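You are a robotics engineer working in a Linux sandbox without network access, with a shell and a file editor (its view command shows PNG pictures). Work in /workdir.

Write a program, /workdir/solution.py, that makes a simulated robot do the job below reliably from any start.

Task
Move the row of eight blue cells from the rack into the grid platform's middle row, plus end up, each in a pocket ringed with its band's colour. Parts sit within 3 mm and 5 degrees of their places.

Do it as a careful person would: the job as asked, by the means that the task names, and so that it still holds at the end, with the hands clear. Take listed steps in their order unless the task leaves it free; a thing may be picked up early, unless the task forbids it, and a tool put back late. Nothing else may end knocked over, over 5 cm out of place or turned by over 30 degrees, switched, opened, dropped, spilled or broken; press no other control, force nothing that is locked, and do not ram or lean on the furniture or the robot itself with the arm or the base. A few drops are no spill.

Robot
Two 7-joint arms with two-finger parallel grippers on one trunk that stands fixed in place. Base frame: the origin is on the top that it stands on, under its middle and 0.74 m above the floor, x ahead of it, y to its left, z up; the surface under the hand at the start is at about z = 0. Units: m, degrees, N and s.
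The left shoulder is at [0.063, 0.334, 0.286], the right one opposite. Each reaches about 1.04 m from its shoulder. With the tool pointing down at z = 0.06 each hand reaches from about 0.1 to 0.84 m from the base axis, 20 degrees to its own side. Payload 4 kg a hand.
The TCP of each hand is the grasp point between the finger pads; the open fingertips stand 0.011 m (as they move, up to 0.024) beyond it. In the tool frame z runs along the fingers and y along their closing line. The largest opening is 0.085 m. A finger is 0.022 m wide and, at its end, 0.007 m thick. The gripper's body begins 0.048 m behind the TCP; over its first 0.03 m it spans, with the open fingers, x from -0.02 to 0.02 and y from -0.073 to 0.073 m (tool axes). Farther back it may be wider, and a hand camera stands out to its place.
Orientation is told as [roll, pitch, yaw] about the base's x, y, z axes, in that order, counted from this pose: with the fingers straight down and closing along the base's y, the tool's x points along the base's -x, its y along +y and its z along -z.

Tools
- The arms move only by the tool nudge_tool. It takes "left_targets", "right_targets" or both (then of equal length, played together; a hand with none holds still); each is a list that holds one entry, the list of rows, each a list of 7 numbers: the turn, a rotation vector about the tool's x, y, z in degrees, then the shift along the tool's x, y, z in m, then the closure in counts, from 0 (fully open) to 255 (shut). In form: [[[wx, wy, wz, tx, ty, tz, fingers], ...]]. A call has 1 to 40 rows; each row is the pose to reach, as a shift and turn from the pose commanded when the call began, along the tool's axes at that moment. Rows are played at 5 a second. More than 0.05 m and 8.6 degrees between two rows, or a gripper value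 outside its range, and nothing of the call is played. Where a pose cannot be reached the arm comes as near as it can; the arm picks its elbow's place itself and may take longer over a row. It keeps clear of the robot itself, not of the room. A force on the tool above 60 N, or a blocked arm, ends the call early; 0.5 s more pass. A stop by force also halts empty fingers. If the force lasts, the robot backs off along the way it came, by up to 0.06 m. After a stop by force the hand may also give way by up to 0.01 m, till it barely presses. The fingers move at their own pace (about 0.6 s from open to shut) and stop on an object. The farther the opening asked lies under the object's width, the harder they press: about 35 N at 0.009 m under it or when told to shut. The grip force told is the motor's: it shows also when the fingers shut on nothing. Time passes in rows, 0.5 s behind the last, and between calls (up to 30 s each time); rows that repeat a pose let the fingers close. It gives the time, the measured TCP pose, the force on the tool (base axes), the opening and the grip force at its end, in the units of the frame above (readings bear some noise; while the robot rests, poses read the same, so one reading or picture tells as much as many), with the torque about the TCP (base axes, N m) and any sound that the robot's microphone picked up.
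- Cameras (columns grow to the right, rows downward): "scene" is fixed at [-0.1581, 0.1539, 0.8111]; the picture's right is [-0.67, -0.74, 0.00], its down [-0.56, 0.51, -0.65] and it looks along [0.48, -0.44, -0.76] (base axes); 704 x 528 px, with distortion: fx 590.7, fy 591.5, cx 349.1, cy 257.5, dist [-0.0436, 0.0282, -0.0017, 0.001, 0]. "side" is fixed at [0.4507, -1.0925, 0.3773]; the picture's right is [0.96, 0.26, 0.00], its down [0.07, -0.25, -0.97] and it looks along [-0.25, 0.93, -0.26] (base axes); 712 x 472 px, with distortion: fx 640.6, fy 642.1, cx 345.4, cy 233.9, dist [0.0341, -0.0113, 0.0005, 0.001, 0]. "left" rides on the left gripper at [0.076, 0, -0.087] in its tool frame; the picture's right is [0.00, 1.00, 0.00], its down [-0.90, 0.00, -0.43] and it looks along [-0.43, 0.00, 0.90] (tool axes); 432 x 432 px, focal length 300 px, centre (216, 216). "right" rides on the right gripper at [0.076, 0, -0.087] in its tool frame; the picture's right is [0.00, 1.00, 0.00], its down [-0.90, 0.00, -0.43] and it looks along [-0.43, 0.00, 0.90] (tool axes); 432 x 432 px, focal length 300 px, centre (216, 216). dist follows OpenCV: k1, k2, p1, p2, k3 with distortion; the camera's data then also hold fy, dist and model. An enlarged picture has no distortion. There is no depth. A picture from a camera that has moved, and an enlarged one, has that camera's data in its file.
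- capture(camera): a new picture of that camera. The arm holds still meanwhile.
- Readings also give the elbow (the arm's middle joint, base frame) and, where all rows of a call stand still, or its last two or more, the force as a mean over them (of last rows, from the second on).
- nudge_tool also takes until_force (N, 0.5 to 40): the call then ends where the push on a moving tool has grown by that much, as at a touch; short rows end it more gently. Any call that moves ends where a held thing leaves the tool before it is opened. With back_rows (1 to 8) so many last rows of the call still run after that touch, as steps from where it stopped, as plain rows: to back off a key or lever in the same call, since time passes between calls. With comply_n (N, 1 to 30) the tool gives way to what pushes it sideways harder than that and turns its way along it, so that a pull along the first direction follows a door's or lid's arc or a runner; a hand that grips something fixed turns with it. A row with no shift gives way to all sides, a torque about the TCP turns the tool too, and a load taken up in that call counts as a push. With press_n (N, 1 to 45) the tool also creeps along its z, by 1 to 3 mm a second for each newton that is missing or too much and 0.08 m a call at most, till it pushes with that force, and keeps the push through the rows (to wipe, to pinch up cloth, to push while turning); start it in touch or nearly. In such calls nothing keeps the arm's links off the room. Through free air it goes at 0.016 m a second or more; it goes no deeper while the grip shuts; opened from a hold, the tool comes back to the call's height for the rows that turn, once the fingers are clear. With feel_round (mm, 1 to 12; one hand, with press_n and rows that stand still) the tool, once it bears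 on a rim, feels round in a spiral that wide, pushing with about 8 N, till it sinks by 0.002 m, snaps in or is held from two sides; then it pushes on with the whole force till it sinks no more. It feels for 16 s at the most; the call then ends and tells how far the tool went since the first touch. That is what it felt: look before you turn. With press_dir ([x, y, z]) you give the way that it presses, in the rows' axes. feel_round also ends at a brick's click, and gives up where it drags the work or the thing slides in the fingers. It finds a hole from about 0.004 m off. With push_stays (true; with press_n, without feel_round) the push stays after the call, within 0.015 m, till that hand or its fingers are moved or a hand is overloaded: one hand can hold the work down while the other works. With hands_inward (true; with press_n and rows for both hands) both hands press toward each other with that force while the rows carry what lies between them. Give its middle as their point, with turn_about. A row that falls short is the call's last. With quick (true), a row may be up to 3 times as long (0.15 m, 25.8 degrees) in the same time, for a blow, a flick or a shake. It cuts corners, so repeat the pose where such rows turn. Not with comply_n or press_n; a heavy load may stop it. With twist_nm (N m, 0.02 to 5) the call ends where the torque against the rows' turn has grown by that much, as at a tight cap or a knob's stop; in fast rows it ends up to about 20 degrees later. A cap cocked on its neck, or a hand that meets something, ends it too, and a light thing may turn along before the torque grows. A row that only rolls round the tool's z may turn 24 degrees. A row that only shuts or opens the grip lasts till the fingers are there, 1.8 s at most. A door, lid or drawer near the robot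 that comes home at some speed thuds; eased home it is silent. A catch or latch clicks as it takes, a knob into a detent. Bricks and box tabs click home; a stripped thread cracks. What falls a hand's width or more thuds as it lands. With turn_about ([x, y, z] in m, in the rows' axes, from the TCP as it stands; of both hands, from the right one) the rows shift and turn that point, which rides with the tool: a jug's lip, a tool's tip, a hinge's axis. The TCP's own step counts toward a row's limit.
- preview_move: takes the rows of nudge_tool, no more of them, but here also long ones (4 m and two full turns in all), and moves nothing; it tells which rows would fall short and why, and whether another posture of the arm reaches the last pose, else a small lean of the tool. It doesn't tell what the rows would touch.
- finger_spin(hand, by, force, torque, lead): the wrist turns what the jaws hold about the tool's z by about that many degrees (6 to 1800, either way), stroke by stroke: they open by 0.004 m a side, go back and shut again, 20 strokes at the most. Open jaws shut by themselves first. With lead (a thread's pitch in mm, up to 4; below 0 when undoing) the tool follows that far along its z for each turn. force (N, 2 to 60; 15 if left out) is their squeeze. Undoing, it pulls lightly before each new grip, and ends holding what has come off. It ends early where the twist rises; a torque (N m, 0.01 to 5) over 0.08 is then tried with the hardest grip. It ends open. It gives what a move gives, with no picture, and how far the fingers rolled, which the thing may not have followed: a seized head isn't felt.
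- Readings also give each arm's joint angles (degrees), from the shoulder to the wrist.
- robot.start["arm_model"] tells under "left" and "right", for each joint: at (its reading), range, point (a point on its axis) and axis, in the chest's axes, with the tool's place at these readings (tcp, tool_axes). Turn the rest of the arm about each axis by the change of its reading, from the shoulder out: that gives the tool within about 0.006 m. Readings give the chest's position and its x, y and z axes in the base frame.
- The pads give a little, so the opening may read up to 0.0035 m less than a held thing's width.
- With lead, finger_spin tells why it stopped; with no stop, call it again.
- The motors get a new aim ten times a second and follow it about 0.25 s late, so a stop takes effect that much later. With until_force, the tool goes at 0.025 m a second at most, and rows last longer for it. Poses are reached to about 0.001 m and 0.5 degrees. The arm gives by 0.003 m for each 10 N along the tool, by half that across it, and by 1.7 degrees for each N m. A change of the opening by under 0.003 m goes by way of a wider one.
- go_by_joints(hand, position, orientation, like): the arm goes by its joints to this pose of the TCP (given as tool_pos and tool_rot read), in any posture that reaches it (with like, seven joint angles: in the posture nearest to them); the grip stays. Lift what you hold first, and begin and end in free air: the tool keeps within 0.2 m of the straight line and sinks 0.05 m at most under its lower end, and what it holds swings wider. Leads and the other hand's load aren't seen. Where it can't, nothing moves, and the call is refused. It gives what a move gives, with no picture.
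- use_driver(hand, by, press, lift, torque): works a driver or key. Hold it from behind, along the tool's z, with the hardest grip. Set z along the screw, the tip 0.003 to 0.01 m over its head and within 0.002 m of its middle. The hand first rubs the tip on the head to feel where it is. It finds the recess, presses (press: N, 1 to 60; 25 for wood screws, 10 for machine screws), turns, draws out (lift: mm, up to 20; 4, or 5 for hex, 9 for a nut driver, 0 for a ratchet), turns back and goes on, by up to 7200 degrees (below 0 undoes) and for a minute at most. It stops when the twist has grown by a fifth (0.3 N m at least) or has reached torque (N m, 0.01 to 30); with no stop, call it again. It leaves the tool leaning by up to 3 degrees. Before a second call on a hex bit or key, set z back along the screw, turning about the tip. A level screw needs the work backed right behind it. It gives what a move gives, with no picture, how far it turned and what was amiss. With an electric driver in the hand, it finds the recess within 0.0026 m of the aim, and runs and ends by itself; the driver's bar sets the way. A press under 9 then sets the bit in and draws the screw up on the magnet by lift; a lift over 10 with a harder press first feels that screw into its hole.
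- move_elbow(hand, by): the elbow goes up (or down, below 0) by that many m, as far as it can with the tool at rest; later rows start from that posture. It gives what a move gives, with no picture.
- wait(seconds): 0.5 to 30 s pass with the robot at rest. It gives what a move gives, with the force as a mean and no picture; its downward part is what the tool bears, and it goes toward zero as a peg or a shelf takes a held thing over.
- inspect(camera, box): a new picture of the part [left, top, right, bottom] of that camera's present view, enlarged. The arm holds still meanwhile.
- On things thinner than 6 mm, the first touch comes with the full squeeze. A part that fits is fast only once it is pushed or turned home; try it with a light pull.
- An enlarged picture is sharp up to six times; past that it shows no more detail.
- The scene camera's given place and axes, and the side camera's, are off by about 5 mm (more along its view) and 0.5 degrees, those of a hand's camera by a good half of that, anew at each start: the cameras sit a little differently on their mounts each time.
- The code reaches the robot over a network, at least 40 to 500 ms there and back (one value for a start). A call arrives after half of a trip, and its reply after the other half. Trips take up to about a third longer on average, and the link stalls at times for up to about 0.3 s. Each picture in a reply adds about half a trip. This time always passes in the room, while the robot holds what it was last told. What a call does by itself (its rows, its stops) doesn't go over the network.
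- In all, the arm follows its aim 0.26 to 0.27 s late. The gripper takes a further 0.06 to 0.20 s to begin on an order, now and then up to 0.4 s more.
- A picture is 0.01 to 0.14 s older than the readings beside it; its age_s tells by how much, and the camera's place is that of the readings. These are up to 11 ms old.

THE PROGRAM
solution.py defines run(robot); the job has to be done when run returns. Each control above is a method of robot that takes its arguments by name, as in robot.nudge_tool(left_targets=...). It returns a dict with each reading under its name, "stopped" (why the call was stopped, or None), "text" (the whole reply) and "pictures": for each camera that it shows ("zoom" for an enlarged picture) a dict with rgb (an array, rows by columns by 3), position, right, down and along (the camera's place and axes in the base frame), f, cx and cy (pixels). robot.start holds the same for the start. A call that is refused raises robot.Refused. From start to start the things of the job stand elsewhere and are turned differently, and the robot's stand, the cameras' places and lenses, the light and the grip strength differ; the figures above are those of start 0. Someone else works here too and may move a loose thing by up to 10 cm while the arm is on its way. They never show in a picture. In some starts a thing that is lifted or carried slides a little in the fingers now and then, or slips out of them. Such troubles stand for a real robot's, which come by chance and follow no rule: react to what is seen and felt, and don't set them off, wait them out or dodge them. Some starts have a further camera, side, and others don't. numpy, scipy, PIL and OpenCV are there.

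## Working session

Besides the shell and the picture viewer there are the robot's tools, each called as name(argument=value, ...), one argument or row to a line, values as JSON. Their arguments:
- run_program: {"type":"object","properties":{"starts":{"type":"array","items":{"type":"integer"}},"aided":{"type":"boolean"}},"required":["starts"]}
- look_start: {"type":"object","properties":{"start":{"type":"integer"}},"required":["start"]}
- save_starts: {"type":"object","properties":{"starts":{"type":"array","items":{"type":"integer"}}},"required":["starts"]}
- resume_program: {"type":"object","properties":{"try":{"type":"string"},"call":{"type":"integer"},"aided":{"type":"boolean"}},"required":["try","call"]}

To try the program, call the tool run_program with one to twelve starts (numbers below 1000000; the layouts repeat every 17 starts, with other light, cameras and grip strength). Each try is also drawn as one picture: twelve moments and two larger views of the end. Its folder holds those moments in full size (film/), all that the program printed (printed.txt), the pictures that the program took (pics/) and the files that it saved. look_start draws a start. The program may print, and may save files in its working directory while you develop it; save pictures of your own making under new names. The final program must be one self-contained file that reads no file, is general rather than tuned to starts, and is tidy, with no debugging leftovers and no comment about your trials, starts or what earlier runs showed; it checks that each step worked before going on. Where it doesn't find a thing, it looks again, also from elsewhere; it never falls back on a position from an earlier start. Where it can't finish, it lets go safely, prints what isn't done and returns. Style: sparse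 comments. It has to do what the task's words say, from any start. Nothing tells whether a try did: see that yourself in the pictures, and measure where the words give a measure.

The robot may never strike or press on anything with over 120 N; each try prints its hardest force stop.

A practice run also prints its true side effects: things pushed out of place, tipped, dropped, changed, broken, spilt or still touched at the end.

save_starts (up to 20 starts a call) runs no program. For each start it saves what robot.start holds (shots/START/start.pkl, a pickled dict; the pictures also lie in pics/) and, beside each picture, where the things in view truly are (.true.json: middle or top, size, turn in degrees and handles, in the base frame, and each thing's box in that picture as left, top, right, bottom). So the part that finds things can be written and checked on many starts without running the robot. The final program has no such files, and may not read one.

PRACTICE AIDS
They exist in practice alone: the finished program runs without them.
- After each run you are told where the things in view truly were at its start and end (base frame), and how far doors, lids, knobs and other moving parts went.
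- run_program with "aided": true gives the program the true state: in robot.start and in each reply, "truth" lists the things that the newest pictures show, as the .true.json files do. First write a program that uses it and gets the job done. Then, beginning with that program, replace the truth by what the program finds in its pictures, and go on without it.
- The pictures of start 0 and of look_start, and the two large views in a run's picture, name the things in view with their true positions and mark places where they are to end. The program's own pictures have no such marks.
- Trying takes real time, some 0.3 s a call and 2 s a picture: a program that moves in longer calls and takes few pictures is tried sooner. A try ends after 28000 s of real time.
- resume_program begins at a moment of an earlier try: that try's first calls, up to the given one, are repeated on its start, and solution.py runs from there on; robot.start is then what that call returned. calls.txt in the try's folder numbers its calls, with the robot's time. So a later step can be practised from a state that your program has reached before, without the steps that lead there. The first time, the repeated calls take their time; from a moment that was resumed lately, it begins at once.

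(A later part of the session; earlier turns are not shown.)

```bash
cd /workdir && cat src/e_plan.py
```

```text
# ---------------------------------------------------------------- planning

SAFE_Z = 0.102  # over any standing cell
RELEASE = 0.044


def outside(gaps):
    return np.linalg.norm(np.maximum(gaps, 0), axis=-1) + np.minimum(gaps.max(-1), 0)


def box_distance(points, low, high):
    return outside(np.maximum(low - points, points - high))


def rod_distance(points, start, axis, length, radius):
    offset = points - start
    along = offset @ axis
    across = np.sqrt(np.maximum(np.einsum("...i,...i", offset, offset) - along ** 2, 0)) - radius
    along = np.abs(along - length / 2) - length / 2
    return np.hypot(np.maximum(across, 0), np.maximum(along, 0)) + np.minimum(np.maximum(across, along), 0)


def shell(box, step):
    lines = [np.linspace(lo, hi, int(np.ceil((hi - lo) / step)) + 1) for lo, hi in zip(*box)]
    points = np.stack(np.meshgrid(*lines), -1).reshape(-1, 3)
    return points[(np.isclose(points, box[0]) | np.isclose(points, box[1])).any(1)]


@lru_cache(None)
def hand_points(opening, coarse=1):
    """Points on the hand and wrist, in the tool frame."""
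    wrist = on_cylinder(np.arange(-WRIST - 0.05, -0.14, 0.03), 0.048, range(0, 360, 30))[:, ::-1]
    return np.vstack([*(shell(box, 0.0075 * coarse) for box in finger_boxes(opening)), shell(PALM, 0.013 * coarse),
                      *(shell(box, 0.02 * coarse) for box in HAND_BOXES), wrist])


def tightness(clearance):
    return np.where(clearance < 0.0025, np.inf, 3 * ramp(-clearance, -0.012, 0) ** 2)


def strain(slack):
    return np.where(slack < 4, np.inf, 2 * ramp(-slack, -22, 0) ** 2)


class Room:
    """What stands on the table. The platform's y axis points away from the rack, towards the leaflet."""

    def __init__(self, grid, rack, arms):
        self.grid, self.rack, self.cells, self.rings = grid, rack, [], []
        self.near_arm, self.far_arm = sorted(arms, key=lambda arm: grid.to_local(arm.shoulder)[1])

    @property
    def slabs(self):
        return slab_top(self.grid, BLOCK_HALF, GRID_Z), slab_top(self.rack, RACK_HALF, RACK_Z)

    def places(self, xs, ys, step):
        x, y = np.meshgrid(np.arange(*xs, step), np.arange(*ys, step))
        return self.grid.to_base(np.stack([x.ravel(), y.ravel(), np.zeros(x.size)], -1))

    def seat(self, pocket, grid=None):
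        return Cell((grid or self.grid).to_base(row_places(FLOOR_Z + CELL_L / 2)[pocket]), UP, self.rings[pocket])

    def pocket_of(self, cell):
        """The pocket in which the cell rightly stands, or None."""
        for pocket, colour in enumerate(self.rings):
            if (colour == cell.colour and np.linalg.norm(self.seat(pocket).centre - cell.centre) < 0.006
                    and angle(cell.axis, UP) < 9):
                return pocket
        return None

    def others(self, cell):
        return [other for other in self.cells if other is not cell]

    def blocked(self, pocket, cells):
        return self.cell_distance(cell_points(self.seat(pocket)) + 0.01 * UP, cells).min() < 0.003

    def free_pockets(self, cell):
        return [pocket for pocket, colour in enumerate(self.rings)
                if colour == cell.colour and not self.blocked(pocket, self.others(cell))]

    @staticmethod
    def cell_distance(points, cells):
        nearest, flat = np.ones(points.shape[:-1]), points.reshape(-1, 3)
        low, high = flat.min(0, initial=9), flat.max(0, initial=-9)
        for cell in cells:
            if box_distance(cell.centre, low, high) < 0.07:
                nearest = np.minimum(nearest, rod_distance(points, cell.foot, cell.axis, CELL_L, CELL_R))
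        return nearest

    def robot_distance(self, points):
        """From the post in the middle of the robot, its leaning pole, and the arms' columns."""
        post = [rod_distance(points, np.zeros(3), UP, 0.04, 0.05), rod_distance(points, np.zeros(3), UP, 0.083, 0.046),
                box_distance(points, (-0.095, -0.028, 0.083), (0.07, 0.028, 0.103)),
                rod_distance(points, 0.1 * UP, unit(np.array([-0.28, 0, 0.96])), 0.8, 0.018)]
        return np.min(post + [rod_distance(points, arm.shoulder * [1, 1, 0], UP, 0.33, 0.047)
                              for arm in (self.near_arm, self.far_arm)], axis=0)

    def clearance(self, points, cells):
        """Each point's distance from everything, up to 0.03. Heights are well known, so the table's counts double."""
        local = self.grid.to_local(points)
        x, y, z = np.moveaxis(local, -1, 0)
        leaflet = np.max([0.82 * (0.08 + 0.7 * z - y), z - 0.27, np.minimum(np.abs(x) - 0.37, 0.18 - y)], axis=0)
        nearest = np.min([leaflet, 2 * z, np.full_like(z, 0.03)], axis=0)
        inner, low = points[..., 0] < 0.15, z < SAFE_Z + 0.02
        nearest[inner] = np.minimum(nearest[inner], self.robot_distance(points[inner]) - 0.003)
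        nearest[low] = np.minimum(nearest[low], self.cell_distance(points[low], cells))
        low = z < RACK_Z + 0.03
        nearest[low] = np.min([nearest[low], box_distance(local[low], (-0.192, -0.096, -1), (0.192, 0.082, FLOOR_Z)),
                               box_distance(local[low], (*-BLOCK_HALF, -1), (*BLOCK_HALF, GRID_Z)),
                               box_distance(self.rack.to_local(points[low]), (*-RACK_HALF, -1), (*RACK_HALF, RACK_Z))],
                              axis=0)
        return nearest

    def swept(self, points, start, goal, cells):
        """The least clearance of the tool's points on a straight way without turning."""
        way = np.linspace(0, 1, int(np.linalg.norm(goal.p - start.p) / 0.012) + 2)[:, None, None] ** 1.5
        return self.clearance(start.to_base(points) + way * (goal.p - start.p), cells).min()


def above(pose, points, way=UP, height=SAFE_Z):
    """The pose moved along the way until all the tool's points are over the standing cells."""
    return pose.shifted(way * max(height - pose.to_base(points)[:, 2].min(), 0) / way[2])


def hold_of(tip, depth, crossing, colour):
    """A cell in the tool frame, tipped about the closing line; its axis crosses the tool's at that depth."""
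    axis = -np.array([np.sin(np.radians(tip)), 0, np.cos(np.radians(tip))])
    return Cell(crossing * UP - axis * (DISC - depth), axis, colour)


def endwise(held):
    return abs(held.axis[1]) > 0.9


def grip_width(held):
    return CELL_L if endwise(held) else 2 * CELL_R


def release_width(held):
    return FULL_OPEN if endwise(held) else RELEASE


def insertable(held):
    """Whether the hand's camera can measure a cell so held against a ring."""
    return not endwise(held) and -20 < np.degrees(np.arctan2(-held.axis[0], -held.axis[2])) < 56


def contact_length(held):
    line = held.centre + np.arange(-CELL_L / 2, DISC, 0.001)[:, None] * held.axis
    return 0.001 * ((np.abs(line[:, 0]) < 0.011) & (np.abs(line[:, 2] - 0.005) < 0.0186)).sum()


def holds(cell):
    """Ways to have the cell in the fingers, each with its cost."""
    for tip in (0, 10, 20, 30, 37, 45, 52, 60, 70, 80, 90, 120, 135, -12, -30, -45, -60, -75, -90, -120, -135):
        for depth, crossing in ((0.017, 0.005), (0.010, 0.009), (0.018, 0.013), (0.018, 0.0175), (0.034, 0.016)):
            held = hold_of(tip, depth, crossing, cell.colour)
            if contact_length(held) > 0.017:
                yield held, abs(tip) / 70 + 60 * max(0.036 - contact_length(held), 0)
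    if abs(cell.axis[2]) < 0.3:
        yield Cell(0.008 * UP, np.array([0.0, 1, 0]), cell.colour), 2.5


def poses_round(held, cell, step):
    """The tool's poses, turned in steps about the cell's axis, that give this hold on it."""
    across = unit(np.cross(held.axis, np.cross((1, 0, 0) if endwise(held) else (0, 1, 0), held.axis)))
    inner = np.array([held.axis, across, np.cross(held.axis, across)])
    outer = np.array([cell.axis, *square_to(cell.axis)]).T
    R = turn(cell.axis * np.radians(np.arange(0, 360, step))[:, None]) @ outer @ inner
    return cell.centre - R @ held.centre, R


def set_downs(room, arm, held, goal, cells, step=10):
    """The poses in which the held cell can be let go at the goal, with their costs, the best first."""
    p, R = poses_round(held, goal, step)
    cost = strain(np.minimum(arm.slack(p, R), arm.slack(p + 0.09 * UP, R))) + np.where(R[:, 2, 2] > -0.4, np.inf, 0)
    for coarse, lifts in ((2, [0]), (1, [0, 0.03])):
        usable = np.flatnonzero(np.isfinite(cost))
        if len(usable):
            points = p[usable, None] + hand_points(release_width(held), coarse) @ R[usable].transpose(0, 2, 1)
            cost[usable] += tightness(np.min([room.clearance(points + z * UP, cells).min(1) for z in lifts], axis=0)) / 2
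    return [(cost[k], Pose(p[k], R[k])) for k in np.argsort(cost) if np.isfinite(cost[k])]


def spare_spots(room, arm, cells):
    """Free places on the table that this arm and the near one both reach, the handiest first."""
    spots = room.places((-0.4, 0.41), (-0.36, 0.0), 0.02)
    low = spots + 0.02 * UP
    free = np.min([*(np.linalg.norm(low - cell.centre, axis=1) - 0.035 for cell in cells), room.robot_distance(low) - 0.06,
                   box_distance(room.grid.to_local(low), (-0.2, -0.1, -1), (0.2, 0.1, 1)),
                   box_distance(room.rack.to_local(low), (*-RACK_HALF, -1), (*RACK_HALF, 1))], axis=0)
    radius, own = (np.linalg.norm((spots - one.shoulder)[:, :2], axis=1) for one in (room.near_arm, arm))
    cost = (20 * np.maximum(0.07 - free, 0) + 5 * np.maximum(np.abs(radius - 0.43) - 0.06, 0)
            + 5 * np.maximum(own - 0.7, 0) + np.linalg.norm(spots - room.grid.p, axis=1))
    chosen = []
    for k in np.argsort(cost):
        if free[k] > 0.04 and len(chosen) < 6 and all(np.linalg.norm(spots[k] - spot) > 0.08 for spot in chosen):
            chosen.append(spots[k])
    return chosen


def staging(room, arm, cells):
    """Ways for a cell to stand or lie on the table from which the near arm takes it well, each with its cost."""
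    options = []
    for spot in spare_spots(room, arm, cells):
        lying = [(1, Cell(spot + CELL_R * UP, axis, ""), hold_of(45, 0.018, 0.0175, ""), 180)
                 for axis in heading(np.radians(np.arange(0, 360, 15)))]
        for extra, cell, held, step in [(0, Cell(spot + CELL_L / 2 * UP, UP, ""), hold_of(0, 0.017, 0.005, ""), 45), *lying]:
            options += [(extra + cost, cell) for cost, _ in set_downs(room, room.near_arm, held, cell, cells, step)[:1]]
    return sorted(options, key=lambda option: option[0])


def set_asides(room, arm, held, options, cells):
    """The poses that put the held cell down in one of these ways, with their costs, the best first."""
    ways = []
    for extra, goal in options:
        if ways and extra > min(way[0] for way in ways) - 0.3:
            break
        ways += [(extra + cost, pose) for cost, pose in set_downs(room, arm, held, goal, cells, 15)]
    return sorted(ways, key=lambda way: way[0])


@dataclass(eq=False)
class Grasp:
    held: Cell
    pose: Pose
    cost: float
    direct: bool  # else the cell has to be set aside and taken anew
    hover: Pose = None
    opening: float = 0


def grasps(room, arm, cell, pockets):
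    """Yields the grasps for the cell, the good ones first; each is examined in stages, as far as it stays ahead."""
    others, queue = room.others(cell), []
    for held, cost in holds(cell):
        p, R = poses_round(held, cell, 7.5)
        lean, direct = angle(R[..., 2], -UP), bool(pockets) and insertable(held)
        costs = cost + lean / 150 + 4 * (not direct) + strain(np.minimum(arm.slack(p, R), arm.slack(p + 0.07 * UP, R)))
        for k in np.flatnonzero(np.isfinite(costs) & (lean < 66)):
            queue.append((costs[k], len(queue), 0, Grasp(held, Pose(p[k], R[k]), costs[k], direct)))

    @lru_cache(None)
    def placings(held):
        return [(price + pocket / 4 - pockets[0] / 4, arm.polar(pose)[5])
                for pocket in pockets for price, pose in set_downs(room, arm, held, room.seat(pocket), others)]

    options = lru_cache(None)(lambda: staging(room, arm, others))

    @lru_cache(None)
    def aside_cost(held):
        return min([cost for cost, _ in set_asides(room, arm, held, options(), others)] + [np.inf])

    def fit(grasp):
        return 0.3 * tightness(room.clearance(grasp.pose.to_base(hand_points(grip_width(grasp.held), 2)), others).min())

    def approach(grasp):
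        pose, trials = grasp.pose, []
        for opening in (FULL_OPEN,) if endwise(grasp.held) else (0.056, 0.047, 0.041):
            points = hand_points(opening)
            if room.clearance(pose.to_base(points), room.cells).min() < 0.0025:
                continue
            for extra, way in ((0, UP), (0.1, -pose.R[:, 2])):
                hover = above(pose, points, way)
                price = tightness(room.swept(points, pose, hover, room.cells)) + strain(arm.slack(hover.p, hover.R)) / 2
                trials.append((price + extra, opening, hover))
            if min(trial[0] for trial in trials) < 0.3:
                break
        price, grasp.opening, grasp.hover = min(trials + [(np.inf, 0, None)], key=lambda trial: trial[0])
        lifted = above(pose, cell_points(grasp.held))
        return price + tightness(room.swept(hand_points(grip_width(grasp.held), 2), pose, lifted, others)) / 2

    def insertion(grasp):
        if not grasp.direct:
            return 0
        spin = arm.polar(grasp.pose)[5]
        prices = [price + abs(there - spin) / 6 for price, there in placings(grasp.held)]
        grasp.direct = bool(prices)
        return min(prices + [4])

    def detour(grasp):
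        return 0 if grasp.direct else aside_cost(grasp.held)

    stages = fit, insertion, approach, detour
    heapq.heapify(queue)
    while queue:
        _, order, stage, grasp = heapq.heappop(queue)
        if stage == len(stages):
            yield grasp
            continue
        grasp.cost = grasp.cost + stages[stage](grasp)
        if np.isfinite(grasp.cost):
            heapq.heappush(queue, (grasp.cost * (1 - 0.02 * 2 ** stage) - 0.05 * (stage + 1), order, stage + 1, grasp))


def routes(room, arm, goal, points):
    """Yields ways for the tool to the goal that keep its points over what is low and clear of what is tall."""
    start, middle = above(arm.pose, points), room.grid.to_base(np.array([0, -0.08, 0]))

    def eased(pose):
        return pose.shifted(0.09 * unit((middle - pose.p) * [1, 1, 0]) + 0.02 * UP)

    reach, spin = middle - arm.shoulder, (arm.polar(start)[5] + arm.polar(goal)[5]) / 2
    low, high = (arm.from_polar([np.arctan2(reach[1], reach[0]), 0.42, z, 0, 0, spin]) for z in (0.24, 0.4))
    least = min(0.011, *(room.clearance(pose.to_base(points), room.cells).min() for pose in (start, goal))) - 0.001
    for stops in ([], [eased(goal)], [eased(start)], [eased(start), eased(goal)], [low], [high],
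                  [eased(start), low, eased(goal)], [eased(start), high, eased(goal)]):
        poses, last_joint = [start], arm.joints[6]
        for stop in stops + [goal]:
            poses += [above(pose, points) for pose in arm.swing(poses[-1], stop, last_joint)]
            last_joint = np.degrees(arm.polar(stop)[5]) * arm.spin_sign
        p, R = np.array([pose.p for pose in poses]), np.array([pose.R for pose in poses])
        if (room.clearance(p[:, None] + points @ R.transpose(0, 2, 1), room.cells).min() > least
                and arm.slack(p, R).min() > min(2, arm.slack(start.p, start.R) - 2)):
            yield poses
```

```bash
cd /workdir && cat src/f_job.py; cat dev/hook.py dev/build.py dev/brief.sh dev/replay.py
```

```text
# ---------------------------------------------------------------- the job

STEPS = 30
LOOK_Z, PARK_Z = 0.30, 0.42
OVER_RIM = GRID_Z - FLOOR_Z + 0.005
# Where to look on the platform's axes, x counted away from the arm, and where the camera should face there.
SURVEY = ((0.13, -0.13, 90), (0.13, -0.13, 10), (-0.14, -0.16, 20), (-0.13, -0.13, 120))
SEARCH = [(x, y, yaw) for x, y in ((-0.3, -0.1), (0.33, -0.08), (0.3, -0.3), (0.05, -0.32), (0.0, -0.02), (0.52, -0.15),
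                                   (-0.45, -0.2)) for yaw in (90, 0)]


class Setback(Exception):
    """A step didn't go as planned, so the table has to be looked at again."""


class Job:
    def __init__(self, robot):
        self.robot = robot
        self.arms = [Arm(robot, side) for side in ("left", "right")]
        self.mounts = {camera: np.zeros(6) for camera in ("scene", "side", "left", "right")}
        self.room = self.arm = self.held = None
        self.fresh = False  # the table was surveyed, and nothing has been touched since
        self.failures = []  # where grasps have failed

    # -- moving

    def points(self):
        if self.held is None:
            return hand_points(self.arm.opening, 2)
        load = cell_points(self.held)
        return np.vstack([hand_points(grip_width(self.held), 2), load, load + 0.012 * UP])

    def move(self, poses, **options):
        if not self.arm.play(poses + poses[-1:], **options):
            raise Setback("a move was stopped or fell short")

    def travel(self, goal, then=()):
        """Goes to the goal by a clear route, provided that the arm could go on through the further poses."""
        for poses in islice(routes(self.room, self.arm, goal, self.points()), 3):
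            if self.arm.can_pass([*poses, *then]):
                self.move(poses)
                return True
        return False

    def rise(self):
        self.move([above(self.arm.pose, self.points())])

    def park(self, arm):
        """Lifts an arm and swings it out to its own side of the table."""
        arm.rest(0.5)
        here, room = arm.pose, self.room
        bearing, *_, spin = arm.polar(here)
        bearings = np.radians(np.arange(-130, 131, 2))
        if room:
            outward = (room.grid.to_local(arm.shoulder + 0.4 * heading(bearings))[:, 1] + 0.145) * (1, -1)[arm is room.near_arm]
            aside = bearings[np.argmin(np.abs(bearings - bearing) + 30 * np.maximum(0.405 - outward, 0))]
        else:
            aside = bearing + 0.4 * np.sign(arm.shoulder[1])
        lifted = here.shifted(max(0.33 - here.p[2], 0) * UP)
        high, parked = (arm.from_polar([b, 0.4, PARK_Z, 0, 0, spin]) for b in (bearing, aside))
        arm.play([lifted, *arm.swing(lifted, high, arm.joints[6]), *arm.swing(high, parked, arm.joints[6])])

    def change_to(self, arm):
        if self.arm:
            self.go_over(0, -0.1, 90)
        self.park(self.arms[arm is self.arms[0]])
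        arm.rest(0.5)
        self.arm, self.fresh = arm, False

    def go_over(self, x, y, yaw):
        """Brings the hand's camera high over a place by the platform, facing as nearly that way as the arm allows."""
        arm, grid = self.arm, self.room.grid
        away = np.array([-np.sign(grid.to_local(arm.shoulder)[0]), 1, 1])
        offsets = np.radians(sorted(range(-180, 180, 10), key=abs))
        facing_ways = (heading(np.radians(yaw) + offsets) * away) @ grid.R.T
        p = grid.to_base(away * [x, y, LOOK_Z]) + 0.06 * facing_ways
        R = np.array([downward(np.arctan2(way[1], way[0])) for way in facing_ways])
        clear = self.room.clearance(p[:, None] + self.points() @ R.transpose(0, 2, 1), []).min(1) > 0.02
        for k in np.flatnonzero(clear & (arm.slack(p, R) > 12))[:6:2]:
            goal = Pose(p[k], R[k])
            if arm.elbow_swivel() > 20 and arm.pose.p[2] > 0.24 and arm.go_elbow_up(goal) or self.travel(goal):
                return True
        return False

    # -- looking

    def look(self, box=None):
        arm = self.arm
        arm.rest(0.5)
        if self.held is not None and arm.width < 0.02:
            self.held = None
            raise Setback("the cell has slipped out of the fingers")
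        reply = self.robot.inspect(camera=arm.side, box=box) if box else self.robot.capture(camera=arm.side)
        return View(reply["pictures"]["zoom" if box else arm.side], self.mounts[arm.side], arm)

    def look_from(self, stops):
        views = []
        for stop in stops:
            if self.go_over(*stop):
                view = self.look()
                views.append(view.without([self.held.to_base(view.tool)] if self.held else []))
        return views

    def locate(self, pictures):
        """Finds the platform and the rack roughly, in pictures of the whole table."""
        views = [View(picture, self.mounts[camera]) for camera, picture in pictures.items()]
        grid, _, view = max(((*find_row([view], ring_marks, GRID_Z, (0.4, 0), 0.5), view) for view in views),
                            key=lambda found: found[1])
        rack = find_rack([view], grid)
        if grid.to_local(rack.p)[1] > 0:
            grid = Pose(grid.p, grid.R @ turn(UP * np.pi))
        self.room = Room(grid, rack, self.arms)

    def survey(self):
        """Measures the platform, the rack and all cells with the hand's camera."""
        room, views = self.room, self.look_from(SURVEY)
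        if len(views) < 2:
            raise Setback("the platform can't be looked at")
        mount, seated = self.mounts[self.arm.side], [cell for cell in room.cells if room.pocket_of(cell) is not None]
        bare, calibrate = [view.without(seated) for view in views], not mount.any()
        grid, support = fit_platform(bare, room.grid, calibrate) if room.rings else (None, 0)
        if support < 25 * len(views):
            mount *= not calibrate
            grid = find_row(views, ring_marks, GRID_Z, room.grid.p, 0.26)[0]
            grid = Pose(grid.p, grid.R @ turn(UP * np.pi * (grid.R[:, 1] @ room.grid.R[:, 1] < 0)))
            grid, support = fit_platform(views, grid, calibrate)
        rings = room.rings or [COLOURS[k] for k in ring_colours(views, grid).argmax(1)]
        _trace("survey", len(views), support, np.round(grid.p * 1e3, 1), np.round(mount * 1e3, 1), rings)
        if support < 25 * len(views) or any(rings.count(colour) != 2 for colour in COLOURS):
            mount *= not calibrate
            raise Setback("the platform's rings aren't seen")
        room.grid, room.rings, room.rack = grid, rings, find_rack(views, grid)

        covers = [cover(view, room.slabs) for view in views]
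        room.cells = [room.seat(pocket) for pocket in range(8) if is_seated(views, covers, room.seat(pocket))]
        self.add_cells(views, room.places((-0.42, 0.42), (-0.44, 0.09), 0.005))
        for first in range(0, len(SEARCH), 2):
            if len(room.cells) + (self.held is not None) < 8 and (views := self.look_from(SEARCH[first:first + 2])):
                self.add_cells(views, room.places((-0.7, 0.7), (-0.44, 0.11), 0.005))
        self.fresh = True
        _trace("rack", np.round(grid.to_local(room.rack.p) * 1e3), [(c.colour, room.pocket_of(c), np.round(c.centre * 1e3).tolist(), round(angle(c.axis, UP))) for c in room.cells])

    def add_cells(self, views, places):
        room = self.room
        if len(room.cells) < 8:
            for cell in map(settled, find_cells(views, room.slabs, places, room.cells)):
                if (sum(other.colour == cell.colour for other in room.cells) < 2
                        and room.cell_distance(cell.centre[None], room.cells)[0] > 0.008):
                    room.cells.append(cell)

    def check_surroundings(self, view, place):
        """Makes sure that no cell has come to be near this place since the survey."""
        known = self.room.cells + ([self.held.to_base(view.tool)] if self.held else [])
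        area = stray_blue(view, known, place, self.room.grid)
        _trace("      stray", round(area * 1e6))
        if not self.fresh and area > 0.0003:
            raise Setback("a cell stands where none was")

    # -- taking a cell

    def loose_cells(self):
        """The cells still to be moved, in the order of the leaflet, but for those that only wait for a pocket."""
        room = self.room
        cells = [cell for cell in room.cells if room.pocket_of(cell) is None
                 and (room.free_pockets(cell) or any(room.blocked(pocket, [cell]) for pocket in range(8)))]
        return sorted(cells, key=lambda cell: COLOURS.index(cell.colour))

    def grasps_for(self, arm, cell):
        for grasp in grasps(self.room, arm, cell, self.room.free_pockets(cell)):
            if sum(near(grasp.pose, pose, 0.012, 12) for side, pose in self.failures if side == arm.side) < 2:
                yield grasp

    def choose(self):
        """The arm and the cell to go on with: the first that is easy, else the easiest."""
        options = []
        for extra, arm in ((0, self.room.near_arm), (4, self.room.far_arm)):
            for cell in self.loose_cells():
                if grasp := next(self.grasps_for(arm, cell), None):
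                    options.append((grasp.cost + extra * (arm is not self.arm or grasp.direct), arm, cell))
                    if grasp.cost < 2.5:
                        break
            if options and min(option[0] for option in options) < 8:
                break
        return min(options, key=lambda option: option[0])[1:] if options else (None, None)

    def take(self, cell):
        """Goes to the cell, measures it from close by and lifts it; or just notes where it is, if that was off."""
        arm, room = self.arm, self.room
        if arm.elbow_swivel() > 20:
            self.go_over(0, -0.1, 90)
            self.go_over(0, -0.1, 90)
        for grasp in islice(self.grasps_for(arm, cell), 12):
            arm.opening = grasp.opening
            if self.travel(grasp.hover, straight(grasp.hover, grasp.pose, 0.02)):
                break
            self.failures += [(arm.side, grasp.pose)] * 2
        else:
            return
        _trace("take", cell.colour, np.round(cell.centre * 1e3), "cost %.1f" % grasp.cost, grasp.direct, np.round(grasp.held.axis, 2), grasp.opening)
        self.failures.append((arm.side, grasp.pose))
        view = self.look()
        swing = 0.01 if abs(cell.axis[2]) == 1 else 0.05
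        seen = cell_at([view], [cover(view, room.slabs)], cell, (0.005, 0.003, 0.002, 0.001), (0.004, 0.004, 0.0005, swing, swing))
        if seen is None:
            raise Setback("the cell is no longer where it was")
        seen = settled(seen)
        room.cells = room.others(cell) + [seen]
        self.check_surroundings(view, seen.centre)
        if np.linalg.norm(seen.centre - cell.centre) > 0.004 or angle(seen.axis, cell.axis) > 8:
            return
        hover, pose = grasp.hover.carried(cell, seen), grasp.pose.carried(cell, seen)
        self.fresh = False
        self.move([hover])
        reached = arm.play([pose, pose], until_force=7)
        if reached:
            arm.grip(0)
        if not reached or abs(arm.width - grip_width(grasp.held)) > 0.005:
            arm.grip(grasp.opening)
            self.move([hover])
            raise Setback("the fingers didn't get round the cell")
        self.held, room.cells = seen.to_local(arm.pose), room.others(seen)
        self.rise()

    # -- putting it down

    def let_go(self):
        self.arm.grip(release_width(self.held))
        self.held, self.fresh = None, False
        self.rise()

    def hover_at(self, ways):
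        """Goes over the best of these set-down poses that the arm can get to, and returns its entry."""
        here = self.arm.pose
        for way in sorted(ways, key=lambda way: way[0] + turned_by(way[1], here) / 300)[:10]:
            hover = above(way[1], self.points())
            if self.travel(hover, straight(hover, way[1], 0.02)):
                return way
        return None

    def measure(self, view, pocket, reaches):
        """Measures the held cell and its pocket in one picture. Returns where the cell has to go."""
        room, held = self.room, find_held(view, self.held)
        if held is None:
            raise Setback("the cell isn't seen in the fingers")
        self.held = held
        grid, support = fit_platform([view.without([*room.cells, held.to_base(view.tool)])], room.grid, reaches=reaches)
        _trace("      platform", support, np.round((room.seat(pocket, grid).centre - room.seat(pocket).centre) * 1e3, 2))
        if support < 6:
            raise Setback("the platform is no longer where it was")
        return room.seat(pocket, grid)

    def look_at_foot(self, view):
        u, v = np.clip(view.project(self.held.to_base(view.tool).centre - 0.008 * self.held.to_base(view.tool).axis),
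                       115, np.array(view.free.shape[::-1]) - 115)
        return self.look([int(u) - 115, int(v) - 115, int(u) + 115, int(v) + 115])

    def insert(self):
        """Puts the held cell into a pocket of its colour. False if it can't be done with this hold."""
        arm, room = self.arm, self.room
        for attempt in range(5):
            pockets = room.free_pockets(self.held) if insertable(self.held) else []
            way = self.hover_at([(cost + pocket / 4, pose, pocket) for pocket in pockets
                                 for cost, pose in set_downs(room, arm, self.held, room.seat(pocket), room.cells)])
            if way is None:
                return False
            (_, planned, pocket), wide = way, self.look()
            seat = self.measure(wide, pocket, (0.004, 0.002, 0.0012))
            self.check_surroundings(wide, seat.centre)
            for step in range(4):
                goal = arm.pose.carried(self.held.to_base(arm.pose), seat)
                _trace("   aim", pocket, np.round((goal.p - arm.pose.p) * 1e3, 2), "%.2f" % turned_by(goal, arm.pose))
                if not near(goal, planned, 0.004, 4) and room.clearance(goal.to_base(hand_points(RELEASE)), room.cells).min() < 0.003:
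                    break
                if near(goal.shifted(OVER_RIM * UP), arm.pose, 0.0006, 1.2) or step == 3:
                    if self.press_in(goal, feel=attempt > 0):
                        self.let_go()
                        self.confirm(pocket)
                        return True
                    break
                if step == 0:
                    self.move([above(goal, self.points())])
                self.move([goal.shifted(OVER_RIM * UP)], until_force=7)
                seat = self.measure(self.look_at_foot(wide), pocket, (0.002, 0.0012, 0.0012))
            self.rise()
        return False

    def press_in(self, goal, feel):
        """Lowers the cell into its pocket, if asked feeling for the hole. True if it has gone in."""
        arm, bottom = self.arm, goal.shifted(0.0007 * UP)
        arm.play([bottom], until_force=12)
        if feel and arm.pose.p[2] > goal.p[2] + 0.012:
            arm.play([arm.pose] * 3, press_n=10, feel_round=4, press_dir=(-UP @ arm.pose.R).tolist())
        _trace("   in", np.round((arm.pose.p - goal.p) * 1e3, 1), arm.reading[arm.side + "_ft_force"])
        return arm.pose.p[2] < goal.p[2] + 0.006

    def confirm(self, pocket):
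        view, seat = self.look(), self.room.seat(pocket)
        if not is_seated([view], [cover(view, self.room.slabs)], seat):
            raise Setback("the cell isn't seen in its pocket")
        self.room.cells.append(seat)

    def set_aside(self):
        arm, room = self.arm, self.room
        way = self.hover_at(set_asides(room, arm, self.held, staging(room, arm, room.cells), room.cells))
        if way is None:
            raise Setback("there is no place to put the cell down")
        cell = self.held.to_base(way[1])
        _trace("aside", np.round(cell.centre * 1e3), np.round(cell.axis, 2))
        self.check_surroundings(self.look(), cell.centre)
        arm.play([way[1].shifted(-0.002 * UP)], until_force=4)
        _trace("   down", np.round((arm.pose.p - way[1].p) * 1e3, 1))
        self.let_go()
        room.cells.append(cell)
        if arm is room.far_arm:
            self.change_to(room.near_arm)
        self.survey()

    # -- the whole

    def set_up(self):
        """Finds the platform, if need be looking again with the arms out of the way, and surveys the table."""
        pictures = {"scene": self.robot.start["pictures"]["scene"]}
        for _ in range(3):
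            try:
                self.locate(pictures)
                self.change_to(self.room.near_arm)
                return self.survey()
            except Setback as setback:
                print("Looking again:", setback)
            self.room = self.arm = None
            for arm in self.arms:
                self.park(arm)
            pictures = {camera: self.robot.capture(camera=camera)["pictures"][camera] for camera in self.robot.start["pictures"]}

    def step(self):
        """Moves one cell. False when nothing more can or need be done."""
        if self.held is None:
            arm, cell = self.choose()
            if cell is None and self.fresh:
                return False
            if arm not in (None, self.arm):
                self.change_to(arm)
            if cell is None or not self.fresh and self.arm.pose.p[2] > LOOK_Z + 0.02:
                self.survey()
            else:
                self.take(cell)
        if self.held is not None and not self.insert():
            self.set_aside()
        return True

    def work(self):
        self.set_up()
        if self.room is None:
            return
        upset = False
        for _ in range(STEPS):
            try:
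                if upset:
                    self.arm.rest(3)
                    self.held = self.held if self.arm.width > 0.02 else None
                    self.rise()
                    self.survey()
                upset = False
                if not self.step():
                    break
            except Setback as setback:
                print("Looking again:", setback)
                upset = True

    def leave(self):
        """Puts down what is still held and takes the hand clear."""
        if self.arm is None:
            return
        if self.held is not None:
            try:
                self.set_aside()
            except Setback:
                if self.held is not None:
                    self.arm.play([self.arm.pose.shifted(-self.arm.pose.p[2] * UP)], until_force=4)
                    self.arm.grip(release_width(self.held))
        here = self.arm.pose
        self.arm.play([here.shifted(max(0.2 - here.p[2], 0) * UP)])

    def report(self):
        if self.room is None:
            return print("Not done: the platform wasn't found.")
        filled = {self.room.pocket_of(cell) for cell in self.room.cells}
        empty = [colour for pocket, colour in enumerate(self.room.rings) if pocket not in filled]
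        print("Not done: no cell in these pockets: " + ", ".join(empty) if empty else "Done: all eight cells are in their pockets.")


def run(robot):
    job = Job(robot)
    try:
        job.work()
    except robot.Refused as refusal:
        print("The robot refused a call:", refusal)
    job.leave()
    job.report()
_lines, _print = [], print


def _trace(*a):
    _lines.append(' '.join(map(str, a)))


def print(*a):
    _trace(*a); _print(*a)


class _Logger:
    def __init__(s, robot):
        s._r, s.start, s.Refused, s.log = robot, robot.start, robot.Refused, []
    def __getattr__(s, name):
        import time
        def call(**k):
            t = time.time()
            try:
                r = getattr(s._r, name)(**k)
            except s.Refused as e:
                _trace('   #REFUSED', name, e); s.log.append((name, k, None)); raise
            s.log.append((name, k, r))
            extra = {a: b for a, b in r.items() if not a.startswith(('left_', 'right_', 'chest')) and 'joints allow' not in a and a not in ('text', 'pictures', 'truth', 'time', 'taken') and b is not None}
            h = k.get('hand') or ('left' if 'left_targets' in k else 'right')
            n = len(k[h + '_targets'][0]) if h + '_targets' in k else ''
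            o = {a: b for a, b in k.items() if 'targets' not in a and a not in ('position', 'orientation', 'like', 'box', 'hand')}
            if 'left_tool_pos' in r:
                _trace('   #%d' % len(s.log), name[:5], h[0], n, o or '', 't', r['time'], *[r[h + '_' + a] for a in ('tool_pos', 'joint angles', 'gripper_width', 'ft_force')], extra or '')
            else:
                _trace('   #%d' % len(s.log), name, o or '', extra or '')
            return r
        return call


_run = run


def run(robot):
    import pickle, time, traceback
    lg = _Logger(robot); t = time.time(); c = time.process_time()
    try:
        _run(lg)
    except Exception:
        print(traceback.format_exc())
    finally:
        print('real %.0f cpu %.0f' % (time.time() - t, time.process_time() - c))
        pickle.dump((robot.start, lg.log), open('log.pkl', 'wb'))
        open('trace.txt', 'w').write('\n'.join(_lines) + '\n')
import glob,sys
def core(): return ''.join(open(f).read() for f in sorted(glob.glob('/workdir/src/*.py')))
def load():
    import types
    m=types.ModuleType('sol'); sys.modules['sol']=m; m._trace=lambda *a:None; src=core(); open('/workdir/dev/_core.py','w').write(src)
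    exec(compile(src,'/workdir/dev/_core.py','exec'),m.__dict__); return m
if __name__=='__main__':
    open('/workdir/solution.py','w').write(core()+''.join('\n\n'+open(f).read() for f in sys.argv[1:]))
#!/bin/bash
# high-level lines of a trace, with the calls that were stopped
grep -v -E "^   #[0-9]+ (wait|capture|inspect)|every row is in reach" $1/trace.txt | awk '!/^   #/ || /stopped|short|reach|REFUSED|leant|sound|slid|left the/' | awk '/^survey/{skip=8;print;next} skip>0 && /cell_at/{skip--; s=s" "$(NF-1)"/"$NF; if(skip==0){print "   seats"s; s=""}; next} {print}'
from t_cells import *
import re
def shots(run):
    """every hand picture of a job run: call number, View, truth, arm width"""
    start,log=pickle.load(open(run+'/log.pkl','rb')); rb=types.SimpleNamespace(start=start)
    arms={k:S.Arm(rb,k) for k in('left','right')}; mounts={k:np.zeros(6) for k in arms}; out={}; cam=None; grid=None
    lines=open(run+'/trace.txt').read().split('\n')
    for l in lines:
        m=re.match(r"   #\d+ capture \{'camera': '(\w+)'",l)
        if m: cam=m[1]
        m=re.match(r"survey \d+ \d+ \[(.*?)\] \[(.*?)\]",l)
        if m and cam in mounts and not mounts[cam].any(): mounts[cam][:]=np.array(m[2].split(),float)/1e3
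    for i,(n,k,r) in enumerate(log):
        if r is None: continue
        if 'left_tool_pos' in r:
            for a in arms.values(): a.reading=r
        if r.get('pictures') and k['camera'] in arms:
            c=k['camera']; out[i+1]=types.SimpleNamespace(n=i+1,zoom=n=='inspect',pic=list(r['pictures'].values())[0],mount=mounts[c],arm=S.copy(arms[c]),truth=[t for t in r.get('truth',[]) if t['name'].endswith('banded cell')])
    return out
def view(s): return S.View(s.pic,s.mount,s.arm)
def held_truth(s):
    c=[t for t in s.truth if np.linalg.norm(np.array(t['centre'])-s.arm.pose.p)<.06]
    return min(c,key=lambda t:np.linalg.norm(np.array(t['centre'])-s.arm.pose.p)) if c and .028<s.arm.width<.036 else None
```

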